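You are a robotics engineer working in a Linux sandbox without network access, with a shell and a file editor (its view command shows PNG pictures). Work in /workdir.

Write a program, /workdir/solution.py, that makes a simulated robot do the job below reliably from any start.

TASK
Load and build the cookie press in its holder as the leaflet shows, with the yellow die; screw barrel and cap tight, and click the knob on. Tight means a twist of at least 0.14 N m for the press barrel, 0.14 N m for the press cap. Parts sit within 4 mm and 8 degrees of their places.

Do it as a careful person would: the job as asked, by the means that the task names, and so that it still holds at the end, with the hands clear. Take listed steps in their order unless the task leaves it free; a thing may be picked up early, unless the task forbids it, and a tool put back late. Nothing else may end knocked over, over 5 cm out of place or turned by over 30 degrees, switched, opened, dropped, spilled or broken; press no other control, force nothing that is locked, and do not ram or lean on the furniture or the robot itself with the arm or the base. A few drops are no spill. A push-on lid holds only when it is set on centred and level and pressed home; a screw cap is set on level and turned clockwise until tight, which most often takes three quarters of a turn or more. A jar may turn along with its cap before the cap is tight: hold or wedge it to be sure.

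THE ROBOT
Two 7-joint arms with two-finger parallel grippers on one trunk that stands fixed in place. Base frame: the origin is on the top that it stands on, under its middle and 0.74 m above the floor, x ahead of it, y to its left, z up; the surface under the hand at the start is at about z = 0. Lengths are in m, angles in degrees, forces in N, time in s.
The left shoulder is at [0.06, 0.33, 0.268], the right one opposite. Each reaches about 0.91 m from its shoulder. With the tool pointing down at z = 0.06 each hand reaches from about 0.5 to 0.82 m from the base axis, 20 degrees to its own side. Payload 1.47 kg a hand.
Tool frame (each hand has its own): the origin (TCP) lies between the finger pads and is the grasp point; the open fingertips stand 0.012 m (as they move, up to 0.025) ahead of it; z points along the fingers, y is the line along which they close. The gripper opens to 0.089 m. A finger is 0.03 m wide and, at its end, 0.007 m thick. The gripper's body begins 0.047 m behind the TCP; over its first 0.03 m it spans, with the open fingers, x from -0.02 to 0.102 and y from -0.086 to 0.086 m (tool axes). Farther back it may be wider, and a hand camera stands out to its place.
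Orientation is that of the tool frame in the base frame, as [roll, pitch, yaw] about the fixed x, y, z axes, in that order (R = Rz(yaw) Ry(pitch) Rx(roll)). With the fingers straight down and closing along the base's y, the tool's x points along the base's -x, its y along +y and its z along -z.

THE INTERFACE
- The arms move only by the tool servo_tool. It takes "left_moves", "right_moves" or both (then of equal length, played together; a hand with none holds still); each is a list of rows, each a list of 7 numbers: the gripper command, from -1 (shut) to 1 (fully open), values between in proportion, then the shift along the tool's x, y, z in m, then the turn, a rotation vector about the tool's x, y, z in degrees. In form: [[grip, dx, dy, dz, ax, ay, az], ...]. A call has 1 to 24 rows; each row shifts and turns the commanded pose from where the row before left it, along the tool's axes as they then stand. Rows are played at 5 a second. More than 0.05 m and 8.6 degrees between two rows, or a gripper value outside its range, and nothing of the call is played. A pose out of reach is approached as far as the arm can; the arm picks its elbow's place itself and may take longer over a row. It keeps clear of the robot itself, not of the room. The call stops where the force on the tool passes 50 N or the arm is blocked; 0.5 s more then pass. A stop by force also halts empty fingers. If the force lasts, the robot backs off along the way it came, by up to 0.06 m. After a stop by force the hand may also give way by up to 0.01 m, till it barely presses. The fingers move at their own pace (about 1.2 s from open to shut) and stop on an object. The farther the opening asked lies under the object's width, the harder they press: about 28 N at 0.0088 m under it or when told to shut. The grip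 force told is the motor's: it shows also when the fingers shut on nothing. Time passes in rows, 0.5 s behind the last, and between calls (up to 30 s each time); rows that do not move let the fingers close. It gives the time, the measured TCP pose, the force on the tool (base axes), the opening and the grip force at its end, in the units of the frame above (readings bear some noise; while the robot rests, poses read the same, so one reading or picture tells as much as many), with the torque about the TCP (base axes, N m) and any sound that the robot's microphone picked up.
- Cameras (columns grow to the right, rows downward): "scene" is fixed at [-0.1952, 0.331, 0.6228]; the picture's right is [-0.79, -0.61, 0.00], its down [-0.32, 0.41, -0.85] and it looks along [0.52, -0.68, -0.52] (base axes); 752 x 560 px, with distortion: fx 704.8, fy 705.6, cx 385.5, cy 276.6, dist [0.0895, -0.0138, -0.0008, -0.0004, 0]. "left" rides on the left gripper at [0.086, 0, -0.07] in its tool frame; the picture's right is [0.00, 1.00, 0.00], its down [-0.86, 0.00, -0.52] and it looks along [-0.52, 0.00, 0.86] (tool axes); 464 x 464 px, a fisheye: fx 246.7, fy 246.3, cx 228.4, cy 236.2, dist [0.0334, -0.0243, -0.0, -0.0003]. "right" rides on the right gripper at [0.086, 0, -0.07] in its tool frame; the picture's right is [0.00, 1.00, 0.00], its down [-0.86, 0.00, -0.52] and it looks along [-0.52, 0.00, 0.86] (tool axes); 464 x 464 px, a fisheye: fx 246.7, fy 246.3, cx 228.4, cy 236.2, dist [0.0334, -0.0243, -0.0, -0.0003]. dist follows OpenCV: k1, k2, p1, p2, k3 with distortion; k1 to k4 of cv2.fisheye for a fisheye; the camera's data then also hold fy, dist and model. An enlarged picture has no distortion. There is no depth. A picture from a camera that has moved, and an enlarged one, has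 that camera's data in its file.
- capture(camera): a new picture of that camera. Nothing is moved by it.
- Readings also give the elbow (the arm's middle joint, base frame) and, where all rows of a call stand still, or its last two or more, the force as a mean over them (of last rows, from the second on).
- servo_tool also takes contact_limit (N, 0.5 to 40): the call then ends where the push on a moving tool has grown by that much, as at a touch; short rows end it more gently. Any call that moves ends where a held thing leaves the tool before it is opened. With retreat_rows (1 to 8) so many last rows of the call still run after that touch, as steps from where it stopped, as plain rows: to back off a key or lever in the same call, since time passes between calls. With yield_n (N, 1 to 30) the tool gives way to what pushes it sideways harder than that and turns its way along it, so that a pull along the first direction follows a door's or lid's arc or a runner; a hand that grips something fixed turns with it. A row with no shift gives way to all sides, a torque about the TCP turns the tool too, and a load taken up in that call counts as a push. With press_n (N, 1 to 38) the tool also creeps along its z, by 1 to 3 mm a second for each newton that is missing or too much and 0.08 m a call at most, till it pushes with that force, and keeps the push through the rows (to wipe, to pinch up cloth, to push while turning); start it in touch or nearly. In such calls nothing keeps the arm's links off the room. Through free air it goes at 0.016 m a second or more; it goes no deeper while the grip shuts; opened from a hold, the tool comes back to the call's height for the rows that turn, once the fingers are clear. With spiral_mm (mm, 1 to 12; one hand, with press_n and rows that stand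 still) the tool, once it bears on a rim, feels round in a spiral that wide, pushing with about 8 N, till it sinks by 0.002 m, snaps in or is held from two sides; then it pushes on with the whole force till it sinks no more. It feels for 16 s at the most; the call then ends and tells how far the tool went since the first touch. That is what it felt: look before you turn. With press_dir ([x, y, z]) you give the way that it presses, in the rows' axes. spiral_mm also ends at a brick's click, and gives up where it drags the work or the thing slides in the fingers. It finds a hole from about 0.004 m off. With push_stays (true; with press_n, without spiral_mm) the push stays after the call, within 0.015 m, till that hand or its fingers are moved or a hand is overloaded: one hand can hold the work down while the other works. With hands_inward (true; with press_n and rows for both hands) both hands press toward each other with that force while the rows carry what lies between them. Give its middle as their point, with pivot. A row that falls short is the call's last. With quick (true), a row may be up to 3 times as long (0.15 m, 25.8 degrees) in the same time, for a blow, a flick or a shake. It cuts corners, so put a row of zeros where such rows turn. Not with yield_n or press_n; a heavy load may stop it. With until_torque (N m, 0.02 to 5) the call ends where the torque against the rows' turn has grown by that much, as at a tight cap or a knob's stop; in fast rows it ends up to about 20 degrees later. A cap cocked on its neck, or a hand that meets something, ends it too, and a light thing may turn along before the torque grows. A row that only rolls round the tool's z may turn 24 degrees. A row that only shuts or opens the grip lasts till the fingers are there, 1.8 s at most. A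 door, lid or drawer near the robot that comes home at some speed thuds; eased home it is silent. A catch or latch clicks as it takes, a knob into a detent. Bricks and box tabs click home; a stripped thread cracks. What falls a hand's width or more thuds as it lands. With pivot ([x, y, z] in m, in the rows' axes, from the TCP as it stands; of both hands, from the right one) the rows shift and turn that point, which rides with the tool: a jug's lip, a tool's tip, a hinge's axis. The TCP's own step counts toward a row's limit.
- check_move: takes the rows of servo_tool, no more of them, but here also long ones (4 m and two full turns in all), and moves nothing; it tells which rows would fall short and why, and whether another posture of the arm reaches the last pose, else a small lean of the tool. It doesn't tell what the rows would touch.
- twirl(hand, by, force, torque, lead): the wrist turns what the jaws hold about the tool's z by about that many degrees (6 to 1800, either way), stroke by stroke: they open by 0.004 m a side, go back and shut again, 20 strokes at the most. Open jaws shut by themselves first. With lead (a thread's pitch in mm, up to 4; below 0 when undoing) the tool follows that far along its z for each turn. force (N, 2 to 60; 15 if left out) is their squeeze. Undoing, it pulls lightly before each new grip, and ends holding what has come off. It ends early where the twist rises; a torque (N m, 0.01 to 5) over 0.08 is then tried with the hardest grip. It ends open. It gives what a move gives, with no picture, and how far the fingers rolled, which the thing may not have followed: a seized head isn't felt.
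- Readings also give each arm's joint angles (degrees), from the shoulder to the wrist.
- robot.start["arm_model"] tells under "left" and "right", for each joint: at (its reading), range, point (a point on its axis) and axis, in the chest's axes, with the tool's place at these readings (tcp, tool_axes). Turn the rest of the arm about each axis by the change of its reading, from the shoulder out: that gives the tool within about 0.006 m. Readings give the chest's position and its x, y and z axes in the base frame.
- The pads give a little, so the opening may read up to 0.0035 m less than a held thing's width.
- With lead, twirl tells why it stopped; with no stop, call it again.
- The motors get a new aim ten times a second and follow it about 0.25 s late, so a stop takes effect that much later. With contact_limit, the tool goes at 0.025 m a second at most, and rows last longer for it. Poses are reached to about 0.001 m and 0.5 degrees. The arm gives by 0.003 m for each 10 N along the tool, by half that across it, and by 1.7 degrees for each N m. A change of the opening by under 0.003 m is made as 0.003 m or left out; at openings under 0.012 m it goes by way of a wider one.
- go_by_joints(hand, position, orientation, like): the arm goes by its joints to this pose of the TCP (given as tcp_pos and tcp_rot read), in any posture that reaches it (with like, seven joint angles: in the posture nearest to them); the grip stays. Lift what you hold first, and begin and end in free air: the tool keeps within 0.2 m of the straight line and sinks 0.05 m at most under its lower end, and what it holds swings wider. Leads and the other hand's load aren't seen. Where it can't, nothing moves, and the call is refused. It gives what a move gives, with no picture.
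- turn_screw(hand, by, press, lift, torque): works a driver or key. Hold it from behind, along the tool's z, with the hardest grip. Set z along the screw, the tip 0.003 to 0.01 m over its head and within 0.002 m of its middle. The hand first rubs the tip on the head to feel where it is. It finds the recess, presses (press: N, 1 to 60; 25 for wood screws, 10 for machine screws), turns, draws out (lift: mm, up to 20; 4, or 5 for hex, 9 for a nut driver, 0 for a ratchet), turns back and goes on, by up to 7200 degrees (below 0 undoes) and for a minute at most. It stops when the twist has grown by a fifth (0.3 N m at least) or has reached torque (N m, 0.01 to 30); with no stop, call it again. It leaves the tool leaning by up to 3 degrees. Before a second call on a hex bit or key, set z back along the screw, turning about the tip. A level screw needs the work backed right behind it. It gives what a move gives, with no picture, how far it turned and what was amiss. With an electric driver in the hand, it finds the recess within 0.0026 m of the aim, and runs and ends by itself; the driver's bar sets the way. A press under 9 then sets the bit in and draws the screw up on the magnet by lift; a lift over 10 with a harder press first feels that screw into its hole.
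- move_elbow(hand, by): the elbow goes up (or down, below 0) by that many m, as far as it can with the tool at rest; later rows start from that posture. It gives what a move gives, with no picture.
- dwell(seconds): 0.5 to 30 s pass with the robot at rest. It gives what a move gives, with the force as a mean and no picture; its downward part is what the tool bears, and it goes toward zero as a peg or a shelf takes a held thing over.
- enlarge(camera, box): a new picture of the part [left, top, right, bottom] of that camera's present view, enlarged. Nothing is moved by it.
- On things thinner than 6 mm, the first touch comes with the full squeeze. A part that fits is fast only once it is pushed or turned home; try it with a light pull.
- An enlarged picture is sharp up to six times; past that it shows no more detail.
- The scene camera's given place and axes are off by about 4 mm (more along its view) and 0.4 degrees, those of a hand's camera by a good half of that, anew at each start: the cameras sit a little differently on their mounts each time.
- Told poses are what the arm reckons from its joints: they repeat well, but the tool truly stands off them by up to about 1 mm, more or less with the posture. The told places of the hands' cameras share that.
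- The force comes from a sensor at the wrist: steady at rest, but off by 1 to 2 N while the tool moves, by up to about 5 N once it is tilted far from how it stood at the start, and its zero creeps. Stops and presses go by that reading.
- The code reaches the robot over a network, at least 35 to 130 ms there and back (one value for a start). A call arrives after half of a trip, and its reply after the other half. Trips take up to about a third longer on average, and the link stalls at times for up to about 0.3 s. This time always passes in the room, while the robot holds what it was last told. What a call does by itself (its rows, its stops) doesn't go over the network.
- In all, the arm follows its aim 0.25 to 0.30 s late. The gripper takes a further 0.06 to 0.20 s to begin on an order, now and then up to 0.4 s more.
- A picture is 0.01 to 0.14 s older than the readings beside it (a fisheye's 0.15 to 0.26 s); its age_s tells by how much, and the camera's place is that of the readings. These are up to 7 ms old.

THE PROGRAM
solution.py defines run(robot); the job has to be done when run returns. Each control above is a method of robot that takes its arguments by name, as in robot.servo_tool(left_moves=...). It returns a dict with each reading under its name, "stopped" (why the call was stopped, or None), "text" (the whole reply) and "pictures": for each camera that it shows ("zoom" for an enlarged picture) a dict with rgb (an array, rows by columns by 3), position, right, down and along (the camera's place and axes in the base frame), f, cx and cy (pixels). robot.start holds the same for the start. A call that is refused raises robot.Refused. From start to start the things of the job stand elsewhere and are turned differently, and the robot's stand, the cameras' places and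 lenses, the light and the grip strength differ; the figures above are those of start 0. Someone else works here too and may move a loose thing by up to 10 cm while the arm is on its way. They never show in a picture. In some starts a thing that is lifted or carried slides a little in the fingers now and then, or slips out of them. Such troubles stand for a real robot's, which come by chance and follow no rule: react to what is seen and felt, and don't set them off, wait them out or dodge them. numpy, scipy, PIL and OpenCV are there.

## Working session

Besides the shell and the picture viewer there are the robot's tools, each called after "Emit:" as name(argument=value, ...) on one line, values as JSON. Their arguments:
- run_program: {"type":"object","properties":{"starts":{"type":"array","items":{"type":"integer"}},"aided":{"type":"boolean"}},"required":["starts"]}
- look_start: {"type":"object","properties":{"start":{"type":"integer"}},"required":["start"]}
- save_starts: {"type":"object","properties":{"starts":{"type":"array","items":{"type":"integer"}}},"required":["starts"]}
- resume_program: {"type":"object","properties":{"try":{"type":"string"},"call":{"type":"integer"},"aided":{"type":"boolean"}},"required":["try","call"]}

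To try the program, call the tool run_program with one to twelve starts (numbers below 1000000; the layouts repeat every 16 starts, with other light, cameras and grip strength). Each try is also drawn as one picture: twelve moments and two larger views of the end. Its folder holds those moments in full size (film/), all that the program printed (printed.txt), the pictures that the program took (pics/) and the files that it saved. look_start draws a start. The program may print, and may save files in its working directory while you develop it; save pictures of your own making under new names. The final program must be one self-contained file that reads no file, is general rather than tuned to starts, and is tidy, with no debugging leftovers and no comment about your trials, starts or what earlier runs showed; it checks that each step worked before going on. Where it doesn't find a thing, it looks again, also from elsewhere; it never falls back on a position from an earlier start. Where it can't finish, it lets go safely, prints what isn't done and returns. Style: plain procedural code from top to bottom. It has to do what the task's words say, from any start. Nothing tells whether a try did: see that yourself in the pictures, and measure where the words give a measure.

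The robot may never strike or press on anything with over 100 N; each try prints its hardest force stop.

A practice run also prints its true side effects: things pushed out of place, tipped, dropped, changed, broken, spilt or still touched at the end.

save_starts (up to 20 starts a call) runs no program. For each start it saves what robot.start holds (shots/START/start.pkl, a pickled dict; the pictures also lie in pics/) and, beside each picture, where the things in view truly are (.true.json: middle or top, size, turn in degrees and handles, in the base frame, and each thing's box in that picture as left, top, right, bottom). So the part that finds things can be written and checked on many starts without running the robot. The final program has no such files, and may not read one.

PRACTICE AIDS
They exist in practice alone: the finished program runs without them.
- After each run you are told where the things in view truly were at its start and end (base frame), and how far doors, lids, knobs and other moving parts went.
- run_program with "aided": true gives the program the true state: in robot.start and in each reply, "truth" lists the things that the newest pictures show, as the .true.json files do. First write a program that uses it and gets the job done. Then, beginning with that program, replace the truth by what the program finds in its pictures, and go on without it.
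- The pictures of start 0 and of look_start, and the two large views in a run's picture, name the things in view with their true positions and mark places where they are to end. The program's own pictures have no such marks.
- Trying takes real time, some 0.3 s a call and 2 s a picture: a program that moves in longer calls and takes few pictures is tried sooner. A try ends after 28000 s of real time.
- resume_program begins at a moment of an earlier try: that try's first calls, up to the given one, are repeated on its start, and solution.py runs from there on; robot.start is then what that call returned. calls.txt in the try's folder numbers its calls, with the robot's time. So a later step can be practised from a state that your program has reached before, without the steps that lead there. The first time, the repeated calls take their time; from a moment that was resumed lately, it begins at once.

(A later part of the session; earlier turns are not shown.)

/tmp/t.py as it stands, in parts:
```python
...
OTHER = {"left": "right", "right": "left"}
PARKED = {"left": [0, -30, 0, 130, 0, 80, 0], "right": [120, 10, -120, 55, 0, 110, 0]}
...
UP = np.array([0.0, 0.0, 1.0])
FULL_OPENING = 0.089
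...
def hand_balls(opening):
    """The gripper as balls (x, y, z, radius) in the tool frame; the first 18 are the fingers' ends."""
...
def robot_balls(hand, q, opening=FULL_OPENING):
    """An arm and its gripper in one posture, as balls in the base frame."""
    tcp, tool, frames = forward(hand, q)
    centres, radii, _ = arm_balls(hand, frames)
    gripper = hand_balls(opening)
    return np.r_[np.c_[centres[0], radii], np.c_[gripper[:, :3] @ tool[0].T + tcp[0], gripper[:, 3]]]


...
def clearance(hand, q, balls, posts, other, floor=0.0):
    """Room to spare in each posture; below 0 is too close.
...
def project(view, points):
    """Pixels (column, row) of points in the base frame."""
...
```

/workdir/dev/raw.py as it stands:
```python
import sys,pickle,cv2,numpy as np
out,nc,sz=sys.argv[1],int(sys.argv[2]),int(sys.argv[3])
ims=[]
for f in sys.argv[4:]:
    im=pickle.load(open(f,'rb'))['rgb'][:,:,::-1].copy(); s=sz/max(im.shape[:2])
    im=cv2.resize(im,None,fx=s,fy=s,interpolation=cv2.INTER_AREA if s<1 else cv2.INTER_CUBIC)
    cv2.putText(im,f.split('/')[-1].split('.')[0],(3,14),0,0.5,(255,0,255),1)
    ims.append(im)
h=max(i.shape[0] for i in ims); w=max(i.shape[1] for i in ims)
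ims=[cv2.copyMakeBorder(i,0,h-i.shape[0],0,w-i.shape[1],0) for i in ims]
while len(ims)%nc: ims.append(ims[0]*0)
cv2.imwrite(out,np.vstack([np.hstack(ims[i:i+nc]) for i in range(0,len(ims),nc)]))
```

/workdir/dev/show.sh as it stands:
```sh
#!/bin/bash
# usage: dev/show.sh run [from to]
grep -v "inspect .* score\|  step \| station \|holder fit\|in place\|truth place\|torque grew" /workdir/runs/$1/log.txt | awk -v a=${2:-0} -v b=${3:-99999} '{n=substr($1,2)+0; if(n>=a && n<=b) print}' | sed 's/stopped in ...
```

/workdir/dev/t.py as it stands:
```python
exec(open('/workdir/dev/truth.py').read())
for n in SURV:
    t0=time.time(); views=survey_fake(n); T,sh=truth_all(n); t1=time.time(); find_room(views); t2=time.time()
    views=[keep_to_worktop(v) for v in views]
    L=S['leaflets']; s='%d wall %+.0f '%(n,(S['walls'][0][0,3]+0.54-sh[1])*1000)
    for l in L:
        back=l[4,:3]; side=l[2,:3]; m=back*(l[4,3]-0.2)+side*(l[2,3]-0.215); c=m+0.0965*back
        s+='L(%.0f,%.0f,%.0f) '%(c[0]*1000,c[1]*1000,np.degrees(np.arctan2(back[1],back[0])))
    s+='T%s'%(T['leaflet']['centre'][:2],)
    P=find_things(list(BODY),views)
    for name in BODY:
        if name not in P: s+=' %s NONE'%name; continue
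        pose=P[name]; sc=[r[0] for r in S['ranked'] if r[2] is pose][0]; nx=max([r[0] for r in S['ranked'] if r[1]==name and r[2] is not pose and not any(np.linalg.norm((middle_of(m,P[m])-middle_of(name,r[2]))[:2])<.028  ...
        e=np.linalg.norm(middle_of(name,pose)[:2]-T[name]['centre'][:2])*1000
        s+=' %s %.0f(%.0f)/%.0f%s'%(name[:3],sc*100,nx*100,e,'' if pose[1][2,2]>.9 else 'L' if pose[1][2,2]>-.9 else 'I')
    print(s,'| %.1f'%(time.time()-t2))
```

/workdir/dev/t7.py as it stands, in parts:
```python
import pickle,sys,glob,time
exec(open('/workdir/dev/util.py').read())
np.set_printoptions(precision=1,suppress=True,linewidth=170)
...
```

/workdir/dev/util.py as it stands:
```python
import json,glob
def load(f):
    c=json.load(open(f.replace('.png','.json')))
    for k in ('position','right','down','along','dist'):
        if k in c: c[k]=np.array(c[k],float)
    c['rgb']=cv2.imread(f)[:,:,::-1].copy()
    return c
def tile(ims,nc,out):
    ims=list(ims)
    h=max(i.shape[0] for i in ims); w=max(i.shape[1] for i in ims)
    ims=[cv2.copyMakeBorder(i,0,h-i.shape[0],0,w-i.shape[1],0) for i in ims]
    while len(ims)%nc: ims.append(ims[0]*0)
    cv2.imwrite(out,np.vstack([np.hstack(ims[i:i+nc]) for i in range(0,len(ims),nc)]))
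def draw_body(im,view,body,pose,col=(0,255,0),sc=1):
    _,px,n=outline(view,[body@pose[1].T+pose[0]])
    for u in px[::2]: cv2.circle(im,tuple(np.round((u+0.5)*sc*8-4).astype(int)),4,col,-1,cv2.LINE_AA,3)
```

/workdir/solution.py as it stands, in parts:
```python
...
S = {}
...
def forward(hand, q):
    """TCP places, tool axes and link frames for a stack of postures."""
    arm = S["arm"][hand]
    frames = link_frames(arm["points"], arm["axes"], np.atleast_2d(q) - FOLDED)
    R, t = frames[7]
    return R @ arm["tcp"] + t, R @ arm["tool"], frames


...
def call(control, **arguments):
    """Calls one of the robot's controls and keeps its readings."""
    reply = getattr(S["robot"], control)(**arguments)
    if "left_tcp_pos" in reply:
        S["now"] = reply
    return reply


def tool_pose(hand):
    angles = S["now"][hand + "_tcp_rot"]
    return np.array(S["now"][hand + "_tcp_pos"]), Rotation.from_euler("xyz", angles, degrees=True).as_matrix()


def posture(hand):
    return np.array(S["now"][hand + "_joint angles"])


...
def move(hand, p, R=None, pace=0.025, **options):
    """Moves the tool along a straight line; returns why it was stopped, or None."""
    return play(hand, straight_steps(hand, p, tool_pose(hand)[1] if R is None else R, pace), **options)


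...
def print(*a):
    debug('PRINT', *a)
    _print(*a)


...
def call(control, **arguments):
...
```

View /workdir/v/a.png

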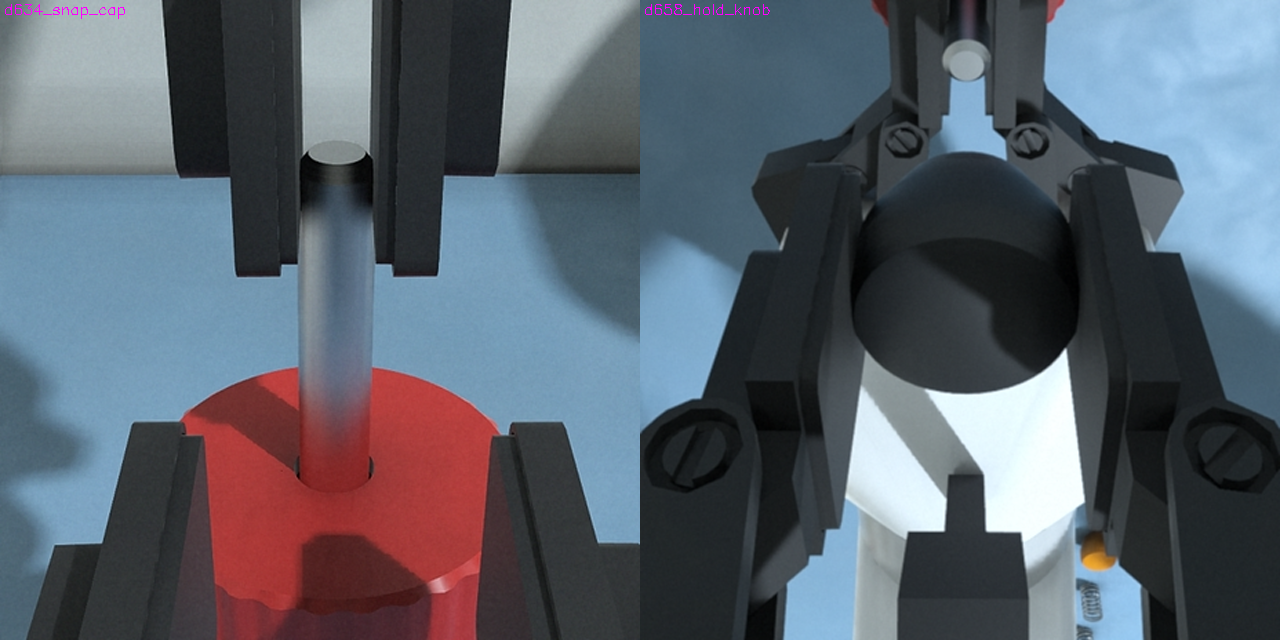

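```bash
cd /workdir; sed -n 328,338p runs/023_start2/calls.txt; for r in 3 7 10; do W=120 dev/show.sh 023_start$r | grep -B1 "Refused" | grep -v "Refused\|^--" | cut -d' ' -f2- | sort | uniq -c; done; cat > /tmp/x.py <<'EOF'
def run(robot):
    import pickle
    sv=pickle.load(open('/workdir/runs/023_start2/s312_barrel.pkl','rb'))
    S.update(sv); S['robot']=robot; S['now']=robot.start
    h='left'
    print('now',posture(h),posture('right'),tool_pose(h)[0])
    goal=np.array([44.,39,58,105,-78,84,131]); start=posture(h)
    def attempt(q,like=True):
        tcp,tool,_=forward(h,q)
        ang=Rotation.from_matrix(tool[0]).as_euler('xyz',degrees=True)
        try:
            r=call('go_by_joints',hand=h,position=tcp[0].tolist(),orientation=ang.tolist(),**({'like':q.tolist()} if like else {}))
            print('ok',np.round(q),posture(h),r['stopped'],np.round(tcp[0],3))
            return True
        except robot.Refused as e:
            print('REF',np.round(q),np.round(tcp[0],3),np.round(ang),e); return False
    attempt(goal)
    for s in np.linspace(0,1,7)[1:]:
        q=start+(goal-start)*s
        if not attempt(q):
            p,R,_=forward(h,q); p0,R0=tool_pose(h)
            row=[1.0]+list(R0.T@(p[0]-p0))+list(Rotation.from_matrix(R0.T@R[0]).as_rotvec(degrees=True))
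            print(robot.check_move(left_moves=[row])['text'][:600])
EOF
cat src/[a-g]_*.py /tmp/x.py > solution.py
```

```text
328 465.0 s go_by_joints
329 467.7 s go_by_joints
330 467.8 s enlarge
331 469.2 s servo_tool
332 472.6 s servo_tool
333 473.8 s servo_tool
334 475.5 s servo_tool
335 480.9 s go_by_joints
336 482.9 s go_by_joints
337 525.4 s go_by_joints
338 526.7 s go_by_joints
     31 pick barrel left lean -45 [ 44.  39.  58. 105. -78.  84. 131.]
      1 gripped l [0.3159, -0.3238, 0.0308] yaw -164.6 F [0.5, -0.2, 0.7] Tz 0.04 w 0.0319 27.9  
      1 gripped r [0.2034, -0.1533, 0.0319] yaw 59.1 F [0.3, -1.0, 0.7] Tz -0.09 w 0.0451 26.9  
      4 pick cocoa right lean -0 [ 34.  25.  62. 114. -26.  57.  79.]
```

Emit:
resume_program(try="023_start2", call=336)

```text
start 2: the program ran to its end; ended at 486 s after 11 calls; force stops 0; side effects: none; picture: runs/024_start2/film.png
truly, at the start (base frame, m): press ring middle [0.16, -0.442, 0.011], turned -18.0 degrees; press die middle [0.283, -0.394, 0.004], turned 157.0 degrees; cocoa dough middle [0.43, -0.28, 0.014], turned -14.0 degrees; vanilla dough middle [0.359, -0.458, 0.014], turned 14.0 degrees; press piston middle [0.142, -0.259, 0.035], turned 35.0 degrees; press barrel middle [0.417, -0.182, 0.022], turned 83.0 degrees; press cap middle [0.389, -0.56, 0.008], turned 155.0 degrees; press knob middle [0.419, -0.378, 0.012], turned 19.0 degrees; round mould cup middle [0.408, 0.045, 0.015], turned -90.0 degrees; leaflet middle [0.614, -0.295, 0.133], turned -90.0 degrees; hexagon mould cup middle [0.328, 0.045, 0.015], turned -106.0 degrees; press die middle [0.343, -0.09, 0.004], turned -90.0 degrees; square mould cup middle [0.248, 0.053, 0.015], turned -98.0 degrees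; press die middle [0.258, -0.09, 0.004], turned -90.0 degrees; mould button middle [0.438, 0.13, 0.008], turned -90.0 degrees; mould button middle [0.243, 0.112, 0.008], turned -90.0 degrees
truly, at the end (base frame, m): press ring middle [0.328, -0.289, 0.023], turned 30.0 degrees; press die middle [0.328, -0.289, 0.02], turned 137.0 degrees; cocoa dough middle [0.43, -0.28, 0.014], turned -14.0 degrees; vanilla dough middle [0.359, -0.458, 0.014], turned 14.0 degrees; press piston middle [0.142, -0.259, 0.035], turned 35.0 degrees; press barrel middle [0.22, -0.206, 0.023], turned -90.0 degrees; press cap middle [0.389, -0.56, 0.008], turned 155.0 degrees; press knob middle [0.419, -0.378, 0.012], turned 19.0 degrees; press die middle [0.258, -0.09, 0.004], turned -90.0 degrees; press die middle [0.343, -0.09, 0.004], turned -90.0 degrees; square mould cup middle [0.248, 0.053, 0.015], turned -98.0 degrees; hexagon mould cup middle [0.328, 0.045, 0.015], turned -106.0 degrees; round mould cup middle [0.408, 0.045, 0.015], turned -90.0 degrees; mould button middle [0.243, 0.112, 0.008], turned -90.0 degrees; leaflet middle [0.614, -0.295, 0.133], turned -90.0 degrees; mould button middle [0.243, 0.17, 0.008], turned -90.0 degrees
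now [ 45.7  30.4  36.4  82.9 -27.9  88.3  -6.8] [ 113.6   12.3 -118.1   55.1    3.9  110.1   -2.1] [ 0.2703 -0.1713  0.2126]
REF [ 44.  39.  58. 105. -78.  84. 131.] [ 0.205 -0.215  0.141] [179. -45.   0.] it found no way there; nothing moved
ok [ 45.  32.  40.  87. -36.  88.  16.] [ 46.3  31.3  38.7  86.9 -35.6  87.   15.9] None [ 0.267 -0.17   0.192]
ok [ 45.  33.  44.  90. -45.  87.  39.] [ 44.4  33.7  44.8  90.1 -45.2  87.4  39.3] None [ 0.262 -0.172  0.175]
REF [ 45.  35.  47.  94. -53.  86.  62.] [ 0.255 -0.178  0.162] [-148.   -9.  -47.] it found no way there; nothing moved
every row is in reach
REF [ 45.  36.  51.  98. -61.  85.  85.] [ 0.243 -0.188  0.152] [-151.  -24.  -36.] it found no way there; nothing moved
left hand would fall short: row 1 (row 1: the arm would meet the other arm; short by 0.017 m and 18.0 degrees; no clear posture reaches the last pose from here; it does with the tool turned by [-5.0, -12.0, -7.0] degrees about the base axes)
REF [ 44.  38.  54. 101. -70.  85. 108.] [ 0.227 -0.201  0.145] [-161.  -37.  -21.] it found no way there; nothing moved
left hand would fall short: row 1 (row 1: the arm would meet the other arm; short by 0.03 m and 30.0 degrees; no clear posture reaches the last pose from here; it does with the tool turned by [-2.0, -14.0, -4.0] degrees about the base axes)
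REF [ 44.  39.  58. 105. -78.  84. 131.] [ 0.205 -0.215  0.141] [179. -45.   0.] it found no way there; nothing moved
left hand would fall short: row 1 (row 1: the arm would meet the other arm; short by 0.013 m and 12.0 degrees; no clear posture reaches the last pose from here; it does with the tool turned by [-8.0, -11.0, -7.0] degrees about the base axes)
```

```bash
cd /workdir; cat > /tmp/x.py <<'EOF'
import pickle
np.set_printoptions(precision=3,suppress=True,linewidth=170)
sv=pickle.load(open('/workdir/runs/023_start2/s312_barrel.pkl','rb')); S.update(sv)
def gap(h,q,qo,w=FULL_OPENING):
    A=robot_balls(h,q,w); B=robot_balls(OTHER[h],qo)
    D=np.linalg.norm(A[:,None,:3]-B[None,:,:3],axis=2)-A[:,None,3]-B[None,:,3]
    i,j=np.unravel_index(D.argmin(),D.shape); L=S['arm'][h]['balls'][:,0]; n=len(L)
    clearance(h,[q],hand_balls(w),[],B)
    return '%.3f'%D.min(),'link',L[i] if i<n else 'hand%d'%(i-n),A[i],'vs',L[j] if j<n else 'hand%d'%(j-n),B[j], S['gaps'][5:9,0]
qr=[113.6,12.3,-118.1,55.1,3.9,110.1,-2.1]
for q in ([45,32,40,87,-36,88,16],[44.4,33.7,44.8,90.1,-45.2,87.4,39.3],[45,35,47,94,-53,86,62],[45,36,51,98,-61,85,85],[44,38,54,101,-70,85,108],[44,39,58,105,-78,84,131]):
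    print(*gap('left',np.array(q,float),qr))
sv=pickle.load(open(sorted(__import__('glob').glob('/workdir/runs/023_start10/s*cocoa.pkl'))[-1],'rb')); S.update(sv)
print(posture('left'),posture('right'))
print(*gap('right',np.array([34.,25,62,114,-26,57,79]),posture('left')))
print(*gap('right',np.array([34.,25,62,114,-26,57,79]),PARKED['left']))
EOF
cat src/[a-g]_*.py /tmp/x.py > /tmp/t.py; python3 /tmp/t.py; W=150 dev/show.sh 023_start10 130 | uniq -f1 | grep -v "stroke" | head -40
```

```text
0.060 link 5.0 [ 0.149 -0.169  0.425  0.04 ] vs 3.0 [ 0.052 -0.254  0.5    0.05 ] [0.245 0.449 0.067 0.048]
0.046 link 6.0 [ 0.173 -0.246  0.39   0.044] vs 2.0 [ 0.047 -0.301  0.417  0.05 ] [0.24  0.459 0.063 0.034]
0.027 link 6.0 [ 0.139 -0.243  0.363  0.044] vs 2.0 [ 0.047 -0.301  0.417  0.05 ] [0.233 0.448 0.057 0.015]
0.015 link 6.0 [ 0.097 -0.235  0.346  0.044] vs 2.0 [ 0.047 -0.301  0.417  0.05 ] [0.226 0.438 0.048 0.003]
0.024 link 6.0 [ 0.076 -0.227  0.325  0.044] vs 1.0 [ 0.06  -0.33   0.267  0.052] [0.22  0.438 0.04  0.012]
0.023 link hand32 [ 0.106 -0.255  0.241  0.014] vs 1.0 [ 0.06  -0.33   0.229  0.052] [0.213 0.443 0.018 0.011]
[  0.2 -30.   -0.2 129.9   0.   80.1   0.2] [ 12.6  -1.5  50.  122.3 -10.8  68.5  78.2]
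0.031 link hand21 [0.022 0.24  0.195 0.015] vs 1.0 [0.06  0.33  0.19  0.052] [0.191 0.39  0.048 0.019]
0.031 link hand21 [0.022 0.24  0.195 0.015] vs 1.0 [0.06  0.33  0.19  0.052] [0.191 0.39  0.048 0.019]
[130] ==== barrel 188.4
[130] pick barrel left lean -38 [  18.   27.   28.  101.   -2.   91. -163.]
[134]    truth inspect barrel error [-1.2  0.7  0.2] tilt 90 yaw -24.0 
[145] gripped l [0.3459, 0.0393, 0.0317] yaw 155.0 F [0.3, 0.2, 0.1] Tz 0.02 w 0.0452 27.4  
[146] STOPPED servo_tool STOP5held thing left the tool; the commanded pose is now the measured one
[146] PRINT The barrel has slipped out
[146] PRINT Looking for the barrel
[172] things cap 311 -413 1; vanilla 369 -186 1; piston 360 -273 1; barrel 302 71 0; knob 268 -232 1; cocoa 82 84 1;
[172] pick barrel right lean -38 [  44.   15.   -2.  118.   40.   66. -130.]
[177]    truth inspect barrel error [ 0.2  1.2 -0.8] tilt 90 yaw 67.0 
[188] gripped r [0.3089, 0.0686, 0.0321] yaw 156.8 F [0.6, -0.1, -0.1] Tz 0.01 w 0.0448 27.2  
[192]    truth hold barrel error [-0.2  1.   0.2] tilt 0 yaw -75.0 true slide [ 0.6  0.7 -0.5]
[194] set down 0.6 r [0.3076, -0.0266, 0.0519] yaw -40.2 F [0.3, 0.0, 0.3] Tz 0.01 w 0.0448 26.9 STOP14 
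[196] pick barrel right lean -0 [ 52. -12.  -0. 137.   0.  55.  32.]
[200]    truth inspect barrel error [1.3 1.2 0. ] tilt 0 yaw -75.0 
[211] gripped r [0.3012, -0.0201, 0.0783] yaw 20.0 F [0.0, -0.6, -0.2] Tz 0.0 w 0.0448 27.1  
[215]    truth hold barrel error [ 1.7  0.1 -0.4] tilt 0 yaw -95.0 true slide [-1.7  0.1 -0.4]
[217] lowered barrel to 30.6 r [0.2296, -0.139, 0.1089] yaw 0.0 F [0.2, -0.3, 0.4] Tz 0.01 w 0.0448 27.6 STOP17 
[275] felt barrel 0.1 r [0.2296, -0.1385, 0.1372] yaw -26.9 F [0.2, -0.1, 0.7] Tz 0.01 w 0.0376 0.2 STOP18 
[276] ==== cocoa 407.9
[276] pick cocoa left lean -0 [ 85. -42.  -0. 166.   0.  56. 100.]
[289]    truth inspect cocoa error [-0.2  0.2  0. ] tilt 0 yaw 72.0 
[297] gripped l [0.0808, 0.0844, 0.0413] yaw 15.0 F [0.3, -0.1, 0.7] Tz 0.01 w 0.0301 0.1  
[298] missed l [0.0808, 0.0844, 0.0413] yaw 15.0 F [0.4, -0.1, 0.6] Tz 0.01 w 0.05 0.2  
[298] PRINT Missed the cocoa
[299] ==== cocoa 439.8
[299] PRINT Looking for the cocoa
[325] things cap 311 -413 1; vanilla 368 -186 1; piston 360 -273 1; knob 268 -232 1; cocoa 58 179 1;
[325] pick cocoa right lean -0 [ 34.  25.  62. 114. -26.  57.  79.]
[328] PRINT Refused: it found no way there; nothing moved
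[330] ==== cocoa 481.7
[330] pick cocoa right lean -0 [ 34.  25.  62. 114. -26.  57.  79.]
[331] PRINT Refused: it found no way there; nothing moved
[333] ==== cocoa 481.7
[333] pick cocoa right lean -0 [ 34.  25.  62. 114. -26.  57.  79.]
[334] PRINT Refused: it found no way there; nothing moved
[336] ==== cocoa 481.7
[336] pick cocoa right lean -0 [ 34.  25.  62. 114. -26.  57.  79.]
[337] PRINT Refused: it found no way there; nothing moved
[345] PRINT Not fitted: cocoa, vanilla, piston, cap, knob
```

View /workdir/runs/024_start2/film.png

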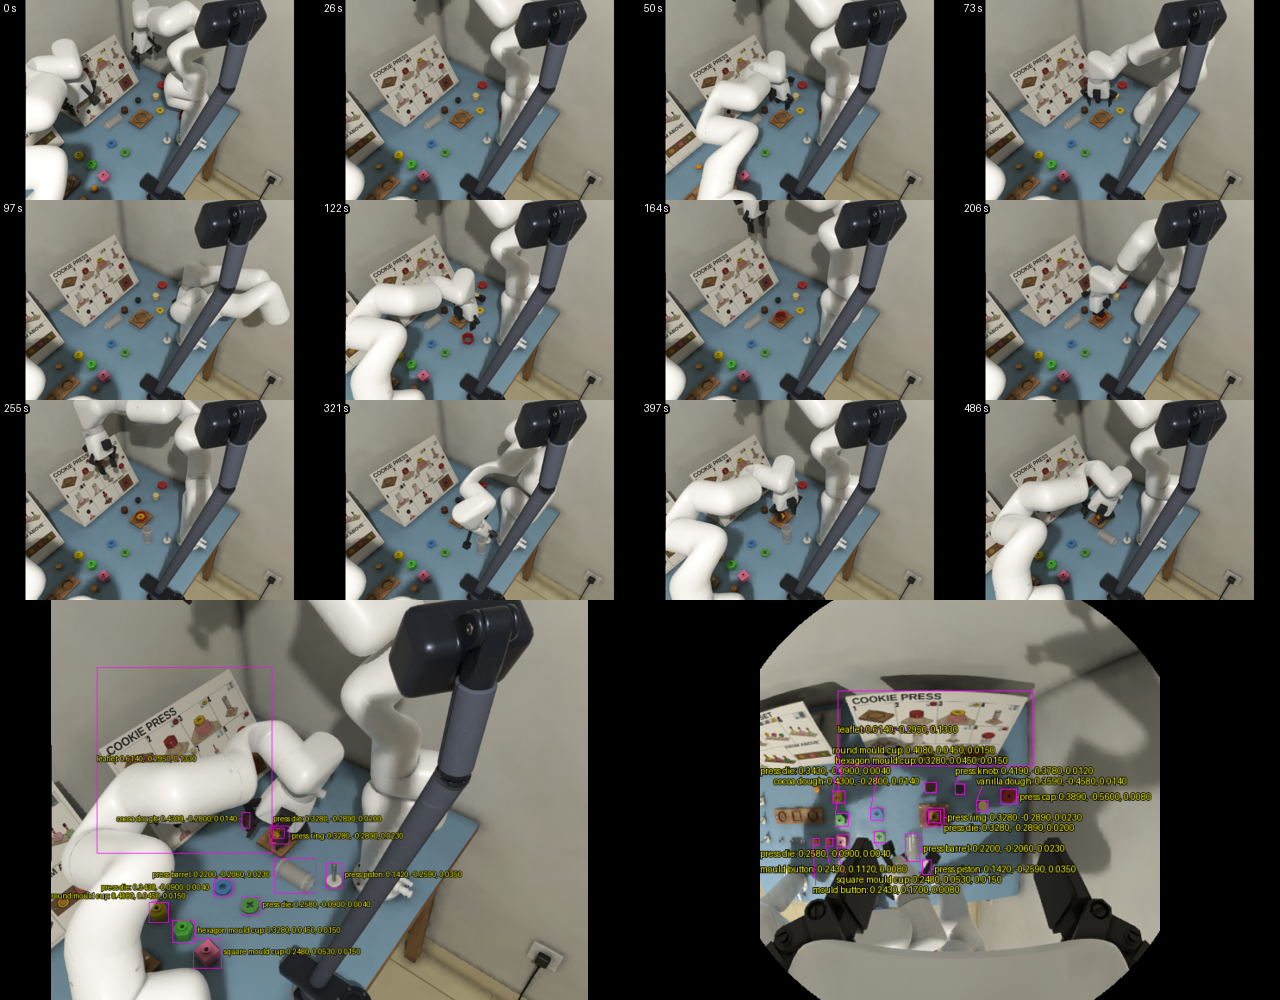

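```bash
cd /workdir; W=150 dev/show.sh 023_start5 95 180| uniq -f1 | head -16; echo; W=150 dev/show.sh 023_start8 | uniq -f1 | cut -c1-150 | head -70
```

```text
[103] gripped l [0.1799, -0.3088, 0.0377] yaw -29.9 F [0.0, -0.2, -0.1] Tz 0.0 w 0.0 22.5  
[104] missed l [0.1799, -0.3088, 0.0376] yaw -29.9 F [0.2, -0.2, 0.0] Tz 0.0 w 0.0567 0.0  
[104] PRINT Missed the die
[105] ==== die 159.1
[105] PRINT Looking for the die
[130] things cap 357 -430 1; vanilla 279 -398 1; die 181 -309 1; barrel 301 -72 0; knob 442 -39 1; piston 452 -331 1; cocoa 459 -259 1;
[130] pick die left lean -0 [ 61.  44.  28.  74. -21.  67.  60.]
[140]    truth inspect die error [-1.6  1.   0. ] tilt 0 yaw 64.0 
[151] gripped l [0.1791, -0.3084, 0.0438] yaw -29.7 F [0.1, 0.2, -0.6] Tz 0.01 w 0.0 20.1  
[152] missed l [0.1791, -0.3084, 0.0437] yaw -29.7 F [0.2, 0.2, -0.5] Tz 0.0 w 0.0567 0.0  
[152] PRINT Missed the die
[153] ==== die 228.6
[153] PRINT Looking for the die
[178] things cap 358 -429 1; die 181 -309 1; vanilla 280 -399 1; barrel 301 -72 0; piston 452 -330 1; knob 442 -39 1; cocoa 459 -259 1;
[178] pick die left lean -0 [ 61.  44.  28.  74. -21.  67.  60.]

[85] things vanilla 246 -48 1; cap 28 -125 1; die 330 -189 1; barrel 340 65 0; piston 210 -297 1; cocoa 365 -119 1; knob 286 -489 1; ring 133 -89 1;
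[85] ==== ring 134.7
[85] pick ring left lean -0 [ -5.  53.  97. 130. -56.  72. 145.]
[91]    truth inspect ring error [-0.5  0.1 -0.2] tilt 0 yaw 139.0 
[102] gripped l [0.1345, -0.0886, 0.0336] yaw 18.7 F [-0.3, -0.4, -0.2] Tz 0.0 w 0.0 19.0  
[103] missed l [0.1345, -0.0886, 0.0335] yaw 18.7 F [-0.2, -0.4, 0.1] Tz 0.0 w 0.0703 0.0  
[103] PRINT Missed the ring
[104] ==== ring 161.4
[104] PRINT Looking for the ring
[130] things vanilla 246 -48 1; die 331 -189 1; barrel 339 65 0; piston 211 -297 1; knob 286 -489 1; cocoa 365 -119 1; cap 44 -123 0;
[130] PRINT Looking for the ring
[156] things die 331 -189 1; vanilla 246 -48 1; barrel 340 66 0; piston 211 -297 1; knob 285 -488 1; cocoa 365 -119 1; cap 41 -126 0;
[156] PRINT Looking for the ring
[181] things vanilla 246 -48 1; die 330 -189 1; barrel 340 65 0; piston 211 -298 1; cap 32 -126 1; cocoa 365 -119 1; knob 284 -490 1; ring 97 -145 1;
[181] pick ring left lean -0 [ 11.  60.  93. 118. -62.  79. -88.]
[193]    truth inspect ring error [-0.2 -0.3 -0.2] tilt 0 yaw 149.0 
[204] gripped l [0.1035, -0.145, 0.0334] yaw 148.9 F [-0.2, -0.4, 0.1] Tz 0.0 w 0.054 27.0  
[211]    truth hold ring error [ 0.6 -0.3  6.2] tilt 0 yaw -30.0 true slide [-0.7  0.   6.2]
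[217] lowered ring to 18.4 l [0.2284, -0.19, 0.0519] yaw -29.9 F [-0.3, -0.4, 0.4] Tz 0.0 w 0.054 27.2 STOP16 
[223] lowered ring to 18.5 l [0.2292, -0.1901, 0.052] yaw -30.1 F [-0.4, 0.0, 0.8] Tz 0.0 w 0.054 27.5 STOP6  
[229] lowered ring to 18.5 l [0.2285, -0.1891, 0.052] yaw -30.0 F [-0.1, -0.9, 0.8] Tz 0.02 w 0.054 27.2 STOP6  
[235] lowered ring to 23.0 l [0.2279, -0.189, 0.0565] yaw -29.9 F [0.7, -2.1, 0.6] Tz -0.01 w 0.054 27.3 STOP4  
[241] lowered ring to 24.6 l [0.2264, -0.19, 0.0581] yaw -29.9 F [2.3, -1.2, 0.7] Tz -0.03 w 0.054 27.4 STOP4  
[246] lowered ring to 24.9 l [0.2265, -0.1912, 0.0584] yaw -29.6 F [1.7, 0.0, 0.5] Tz -0.04 w 0.054 27.2 STOP2  
[251] lowered ring to 18.5 l [0.2283, -0.1906, 0.052] yaw -30.2 F [-0.6, 0.0, 0.7] Tz 0.02 w 0.054 26.8 STOP6  
[255] STOPPED go_by_joints stopped (left hand): the held thing left the tool; the commanded pose is now the measured one
[255] PRINT Stopped on the way: stopped (left hand): the held thing left the tool; the commanded pose is now the measured one
[257] PRINT The ring has slipped out
[257] ==== ring 371.3
[257] PRINT Looking for the ring
[282] things die 331 -189 1; cap 29 -126 1; vanilla 246 -48 1; barrel 339 65 0; piston 209 -296 1; cocoa 365 -119 1; knob 286 -488 1; ring 246 -337 1;
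[282] pick ring left lean -0 [ 62.  56.  27.  52. -22.  76.  47.]
[292]    truth inspect ring error [-0.4  0.2 -0.2] tilt 180 yaw -91.0 
[303] gripped l [0.2458, -0.3382, 0.0331] yaw -30.9 F [0.0, -0.3, 0.4] Tz 0.0 w 0.054 27.4  
[307]    truth hold ring error [-0.5  0.2 -0.4] tilt 179 yaw -90.0 true slide [ 0.5 -0.1 -0.4]
[313] lowered ring to 11.7 l [0.228, -0.19, 0.0452] yaw -29.7 F [-0.3, -0.2, 0.3] Tz 0.0 w 0.054 27.1 STOP19 
[318] felt ring -0.1 l [0.2279, -0.1896, 0.0573] yaw -29.7 F [-0.2, -0.3, 0.7] Tz 0.01 w 0.0439 0.4 STOP19 
[322] ==== die 466.9
[322] pick die left lean -0 [62. 27.  0. 96. -0. 56. 17.]
[325]    truth inspect die error [-0.4  1.   0. ] tilt 0 yaw -52.0 
[336] gripped l [0.3308, -0.1888, 0.0268] yaw -45.0 F [0.1, -0.1, 0.3] Tz 0.01 w 0.0408 28.1  
[339]    truth hold die error [-1.6  0.  -0. ] tilt 1 yaw -7.0 true slide [ 1.6  0.  -0. ]
[345] lowered die to 33.7 l [0.2271, -0.1897, 0.0605] yaw 0.3 F [-0.1, 0.2, 1.0] Tz 0.0 w 0.0408 27.7 STOP16 
[351] lowered die to 33.9 l [0.2296, -0.1899, 0.0607] yaw 0.0 F [-0.1, 0.2, 0.5] Tz 0.0 w 0.0408 27.8 STOP5  
[357] lowered die to 33.9 l [0.2284, -0.1887, 0.0607] yaw 0.0 F [-0.3, 0.1, 1.1] Tz 0.0 w 0.0408 27.8 STOP5  
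[363] lowered die to 33.9 l [0.2275, -0.1884, 0.0607] yaw 0.4 F [-0.5, -0.1, 1.0] Tz 0.01 w 0.0403 28.0 STOP5  
[369] lowered die to 33.8 l [0.2253, -0.1894, 0.0606] yaw -0.1 F [-0.3, 0.2, 0.6] Tz 0.0 w 0.0403 27.4 STOP4  
[375] lowered die to 33.8 l [0.2269, -0.192, 0.0606] yaw 0.2 F [-0.1, 0.0, 0.8] Tz 0.0 w 0.0403 28.1 STOP5  
[381] lowered die to 33.8 l [0.2287, -0.1915, 0.0606] yaw 0.2 F [-0.4, 0.1, 0.5] Tz 0.01 w 0.0403 28.1 STOP5  
[386]    truth hold die error [-0.8  0.3  0.2] tilt 0 yaw 2.0 true slide [0.8 0.3 0.2]
[388] set down -0.3 l [0.3002, -0.3106, 0.0265] yaw 0.4 F [-0.6, -0.3, 1.0] Tz 0.0 w 0.0403 27.7 STOP15 
[390] ==== die 548.2
[390] pick die left lean -0 [ 55.  53.  27.  58. -22.  73.  79.]
[393]    truth inspect die error [-0.6  0.2 -0. ] tilt 0 yaw 2.0 
[404] gripped l [0.3007, -0.3104, 0.027] yaw 0.2 F [-0.6, -0.2, 0.3] Tz 0.01 w 0.0403 28.0  
[408]    truth hold die error [-0.3  0.1  0.1] tilt 0 yaw 2.0 true slide [0.3 0.1 0.1]
[414] lowered die to 34.3 l [0.2279, -0.1898, 0.0611] yaw 0.1 F [-0.6, 0.1, 1.0] Tz 0.0 w 0.0403 28.0 STOP15 
[417] lowered die to 34.1 l [0.2294, -0.19, 0.0609] yaw 0.1 F [-0.4, 0.0, 0.6] Tz 0.0 w 0.0403 28.2 STOP5  
[423] lowered die to 34.1 l [0.2283, -0.1885, 0.0609] yaw 0.1 F [-0.4, 0.1, 0.9] Tz 0.01 w 0.0403 27.9 STOP5  
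[429] lowered die to 34.5 l [0.2268, -0.1887, 0.0613] yaw 0.0 F [-0.7, -0.1, 0.4] Tz 0.0 w 0.0403 28.0 STOP5  
[435] lowered die to 34.4 l [0.2261, -0.1899, 0.0612] yaw 0.0 F [-0.4, -0.3, 0.6] Tz 0.0 w 0.0403 28.3 STOP4  
[441] lowered die to 34.2 l [0.2269, -0.1914, 0.061] yaw 0.5 F [-0.2, -0.1, 0.5] Tz 0.01 w 0.0403 28.1 STOP5  
[447] lowered die to 34.2 l [0.2288, -0.1912, 0.061] yaw 0.5 F [-0.2, -0.3, 0.6] Tz 0.01 w 0.0403 27.6 STOP4  
[452]    truth hold die error [-0.5 -0.3  0.5] tilt 0 yaw 2.0 true slide [ 0.5 -0.3  0.5]
[454] set down -0.0 l [0.3002, -0.3106, 0.0268] yaw 0.2 F [-0.3, -0.5, 0.4] Tz 0.02 w 0.0403 28.1 STOP16 
[456] ==== die 627.9
[456] pick die left lean -0 [ 55.  53.  27.  58. -22.  73.  79.]
[459]    truth inspect die error [-0.3  0.4  0. ] tilt 0 yaw 2.0 
[470] gripped l [0.3004, -0.3104, 0.0265] yaw 0.2 F [-0.5, 0.1, 0.2] Tz 0.01 w 0.0403 28.4  
[472] STOPPED go_by_joints stopped (left hand): the held thing left the tool; the commanded pose is now the measured one
```

```bash
cd /workdir; W=150 dev/show.sh 023_start3 120 240| uniq -f1 | head -24
```

```text
[120] felt ring 0.1 r [0.3283, -0.2889, 0.0575] yaw -29.8 F [0.1, -0.3, 0.3] Tz 0.01 w 0.0439 0.1 STOP18 
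[124] ==== die 193.4
[124] pick die right lean -0 [ 16. -10.  -0. 145.   0.  45.  31.]
[128]    truth inspect die error [0.  0.2 0. ] tilt 0 yaw -25.0 
[139] gripped r [0.421, -0.2266, 0.0276] yaw -14.7 F [0.0, -0.3, 0.0] Tz 0.0 w 0.0408 26.9  
[142]    truth hold die error [-0.1 -0.2  0.6] tilt 0 yaw -10.0 true slide [ 0.1 -0.2  0.6]
[148] lowered die to 31.2 r [0.3276, -0.2895, 0.058] yaw 0.1 F [0.1, 0.1, 0.7] Tz 0.0 w 0.0408 27.1 STOP17 
[153] felt die -0.1 r [0.328, -0.2892, 0.0482] yaw 0.1 F [0.0, -0.3, 0.4] Tz 0.0 w 0.0 21.5 STOP20 
[157] ==== barrel 241.7
[157] pick barrel right lean -0 [ -3. -10.  -0. 143.   0.  47. -18.]
[161]    truth inspect barrel error [0.2 0.  0.2] tilt 90 yaw -164.0 
[172] gripped r [0.4392, -0.3496, 0.0359] yaw 15.8 F [-0.1, -0.3, 0.2] Tz 0.01 w 0.0449 27.3  
[175]    truth hold barrel error [-0.1  0.2  0.1] tilt 90 yaw -57.0 true slide [0.1 0.2 0.1]
[177] set down 0.2 r [0.3908, -0.4099, 0.0359] yaw -0.1 F [0.1, -0.2, 0.3] Tz 0.01 w 0.0449 27.8 STOP15 
[179] pick barrel right lean 30 [-10.   7.   0. 123.  -5.  79.  -8.]
[182]    truth inspect barrel error [-0.5  0.5  0.2] tilt 90 yaw -180.0 
[190] gripped r [0.3975, -0.4097, 0.0336] yaw -0.3 F [1.7, -1.2, 0.2] Tz -0.08 w 0.0451 26.5  
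[194]    truth hold barrel error [-0.1 -0.1  0.2] tilt 180 yaw 0.0 true slide [-0.2  0.1 -0. ]
[196] set down 0.6 r [0.2315, -0.2098, 0.0511] yaw -179.6 F [3.1, -2.0, -0.3] Tz -0.24 w 0.0451 27.2 STOP14 
[198] pick barrel left lean -0 [ 49.  22.  28.  98. -12.  62.   6.]
[207]    truth inspect barrel error [0.4 0.4 0. ] tilt 180 yaw 1.0 
[218] gripped l [0.2204, -0.2099, 0.078] yaw -75.4 F [-0.8, -0.5, 0.3] Tz 0.0 w 0.0451 27.2  
[222]    truth hold barrel error [0.3 0.2 0.4] tilt 180 yaw 61.0 true slide [-0.3  0.3  0.4]
[228] lowered barrel to 26.1 l [0.3281, -0.2901, 0.1044] yaw -15.0 F [-0.4, -0.6, -0.6] Tz 0.0 w 0.0451 27.3  
```

```bash
cd /workdir; W=150 dev/show.sh 023_start3 228 262| uniq -f1 | head -14; ls runs/023_start3/ | head -60 | tr '\n' ' '; python3 dev/raw.py v/a.png 4 400 runs/023_start3/d15*_place_die.pkl runs/023_start3/d222_hold_barrel.pkl runs/023_start3/d23*_hold_barrel.pkl runs/023_start2/d237_hold_barrel.pkl runs/023_start8/d211_hold_ring.pkl runs/023_start8/d307_hold_ring.pkl runs/023_start8/d292_inspect_ring.pkl runs/023_start8/d193_inspect_ring.pkl
```

```text
[228] lowered barrel to 26.1 l [0.3281, -0.2901, 0.1044] yaw -15.0 F [-0.4, -0.6, -0.6] Tz 0.0 w 0.0451 27.3  
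[228] PRINT The barrel's thread doesn't take; turning it end for end
[231]    truth hold barrel error [-0.7 -0.4  0.3] tilt 173 yaw 55.0 true slide [ 0.6 -0.6  0.3]
[233] set down 1.5 l [0.2206, -0.2104, 0.0798] yaw -20.3 F [-0.3, -0.4, 0.6] Tz 0.0 w 0.0449 27.8 STOP14 
[235] ==== barrel 366.9
[235] pick barrel left lean 38 [ 61.  25.  -2. 101.  43.  65.  62.]
[239]    truth inspect barrel error [0.3 0.3 0. ] tilt 180 yaw 54.0 
[250] gripped l [0.2325, -0.2102, 0.0516] yaw 25.3 F [-0.3, 0.0, 0.7] Tz 0.01 w 0.0444 27.0  
[254]    truth hold barrel error [-0.5 -0.5  0.7] tilt 90 yaw -90.0 true slide [-0.9  0.5  0. ]
[256] set down 0.6 l [0.2275, -0.21, 0.0289] yaw 179.9 F [0.1, -0.1, 1.2] Tz 0.0 w 0.0444 27.0 STOP14 
[258] pick barrel left lean -45 [ 44.  39.  58. 105. -78.  84. 131.]
[261] PRINT Refused: it found no way there; nothing moved
calls.txt d054_inspect_ring.jpg d054_inspect_ring.pkl d094_inspect_ring.jpg d094_inspect_ring.pkl d109_hold_ring.jpg d109_hold_ring.pkl d124_place_ring.jpg d124_place_ring.pkl d128_inspect_die.jpg d128_inspect_die.pkl d142_hold_die.jpg d142_hold_die.pkl d157_place_die.jpg d157_place_die.pkl d161_inspect_barrel.jpg d161_inspect_barrel.pkl d175_hold_barrel.jpg d175_hold_barrel.pkl d182_inspect_barrel.jpg d182_inspect_barrel.pkl d194_hold_barrel.jpg d194_hold_barrel.pkl d207_inspect_barrel.jpg d207_inspect_barrel.pkl d222_hold_barrel.jpg d222_hold_barrel.pkl d231_hold_barrel.jpg d231_hold_barrel.pkl d239_inspect_barrel.jpg d239_inspect_barrel.pkl d254_hold_barrel.jpg d254_hold_barrel.pkl film film.png log.txt pics printed.txt s051_ring.pkl s061_ring.pkl s124_die.pkl s157_barrel.pkl s235_barrel.pkl s282_barrel.pkl s306_barrel.pkl s330_barrel.pkl solution.py 
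```

View /workdir/v/a.png

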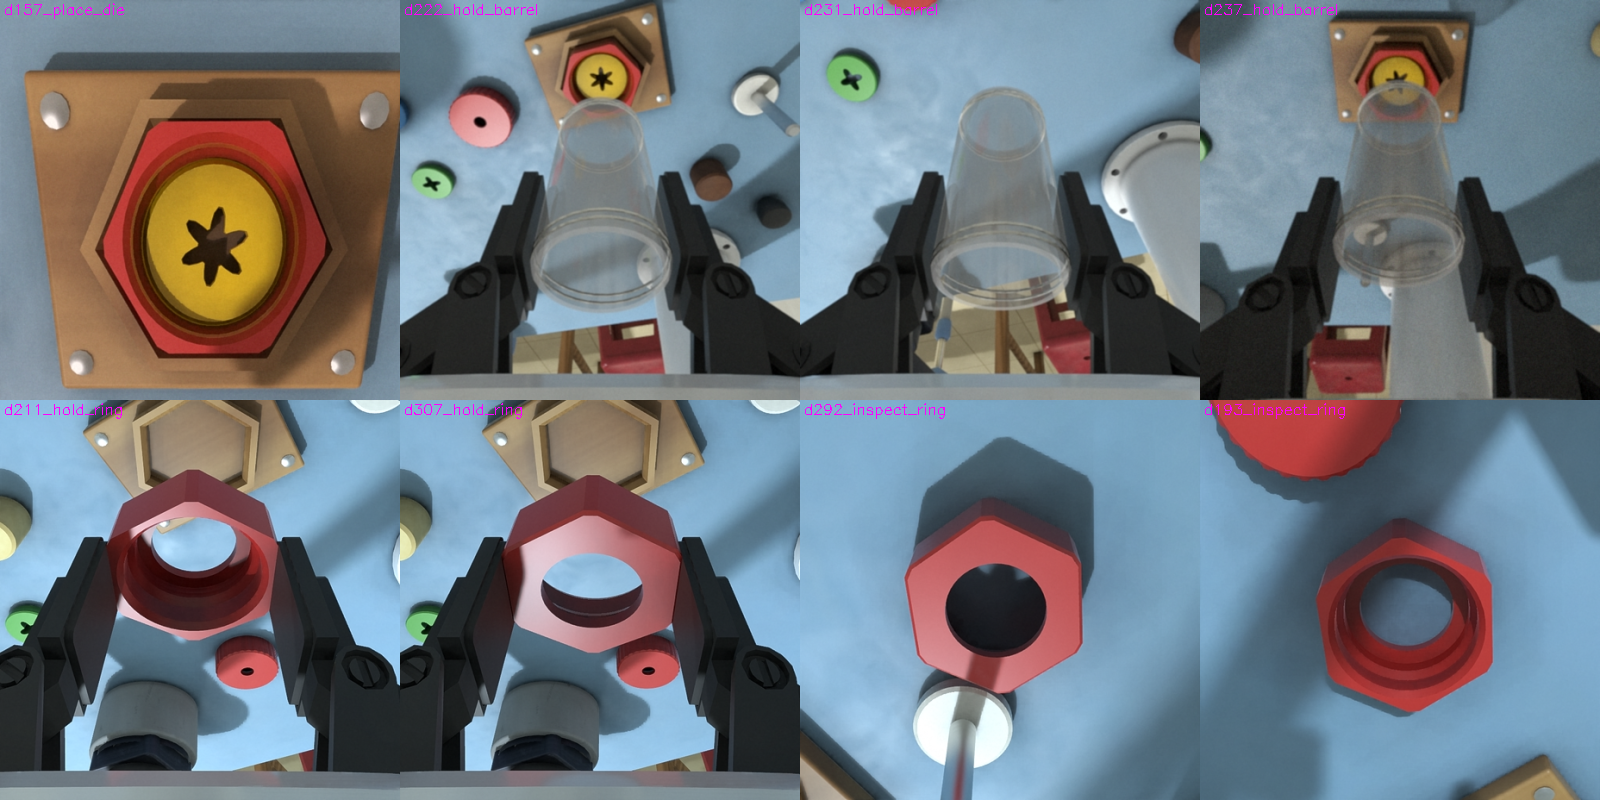

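```bash
cd /workdir; cat > /tmp/x.py <<'EOF'
import pickle,glob
exec(open('/workdir/dev/util.py').read())
ims={0:[],180:[]}
for f in sorted(glob.glob('/workdir/runs/0[12][0-9]_*/d*_hold_barrel.pkl')):
    d=pickle.load(open(f,'rb')); t=d.get('truth')
    if not t or d['tool'][1][2,2]>-0.99 or not(t['tilt']<2 or t['tilt']>178): continue
    v=dict(d['view'],rgb=d['rgb']); c=np.array(t['centre'])+0.044*UP
    u=project(v,c).astype(int); im=cv2.getRectSubPix(v['rgb'][:,:,::-1].copy(),(300,250),(float(u[0]),float(u[1])+15))
    im=np.clip((im.astype(float)-im.mean())*2+120,0,255).astype(np.uint8)
    im=cv2.resize(im,None,fx=1.3,fy=1.3,interpolation=cv2.INTER_CUBIC); cv2.putText(im,f[14:30]+' %d'%t['tilt'],(3,14),0,0.5,(255,0,255),1)
    ims[0 if t['tilt']<90 else 180].append(im)
print(len(ims[0]),len(ims[180]),v['rgb'].shape)
tile(ims[0][-4:]+ims[180][:8:2],4,'/workdir/v/a.png')
EOF
cat src/[a-f]_*.py /tmp/x.py > /tmp/t.py; python3 /tmp/t.py
```

```text
8 8 (464, 464, 3)
```

View /workdir/v/a.png

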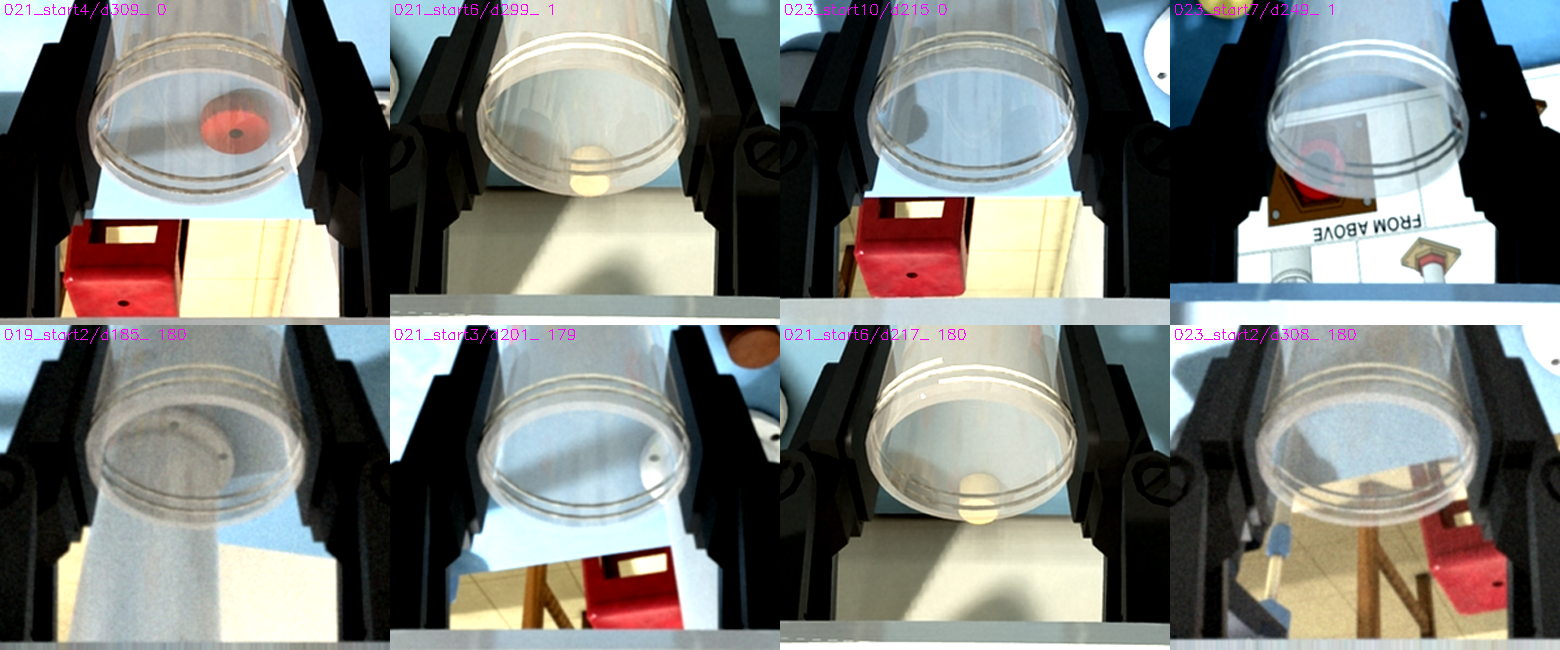

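```bash
cd /workdir; cat > /tmp/x.py <<'EOF'
def run(robot):
    import pickle
    sv=pickle.load(open('/workdir/runs/023_start3/s157_barrel.pkl','rb'))
    S.update(sv); S['robot']=robot; S['now']=robot.start; h='left'; S['grip'][h]=-1.0
    def show(tag):
        t=call('capture',camera='scene')['truth']; r=S['now']
        print(tag,r[h+'_tcp_pos'],r[h+'_wrist_force'],[(x['name'][6:],x['centre'],x['tilt']) for x in t if x['name'] in('press ring','press barrel','press die') and abs(x['centre'][1]+0.29)<0.05])
    show('begin')
    move(h,tool_pose(h)[0]+0.0119*UP,pace=0.0012); show('drawn')
    move(h,tool_pose(h)[0]+0.067*UP); show('risen')
EOF
cat src/[a-g]_*.py /tmp/x.py > solution.py
```

```text
(no output)
```

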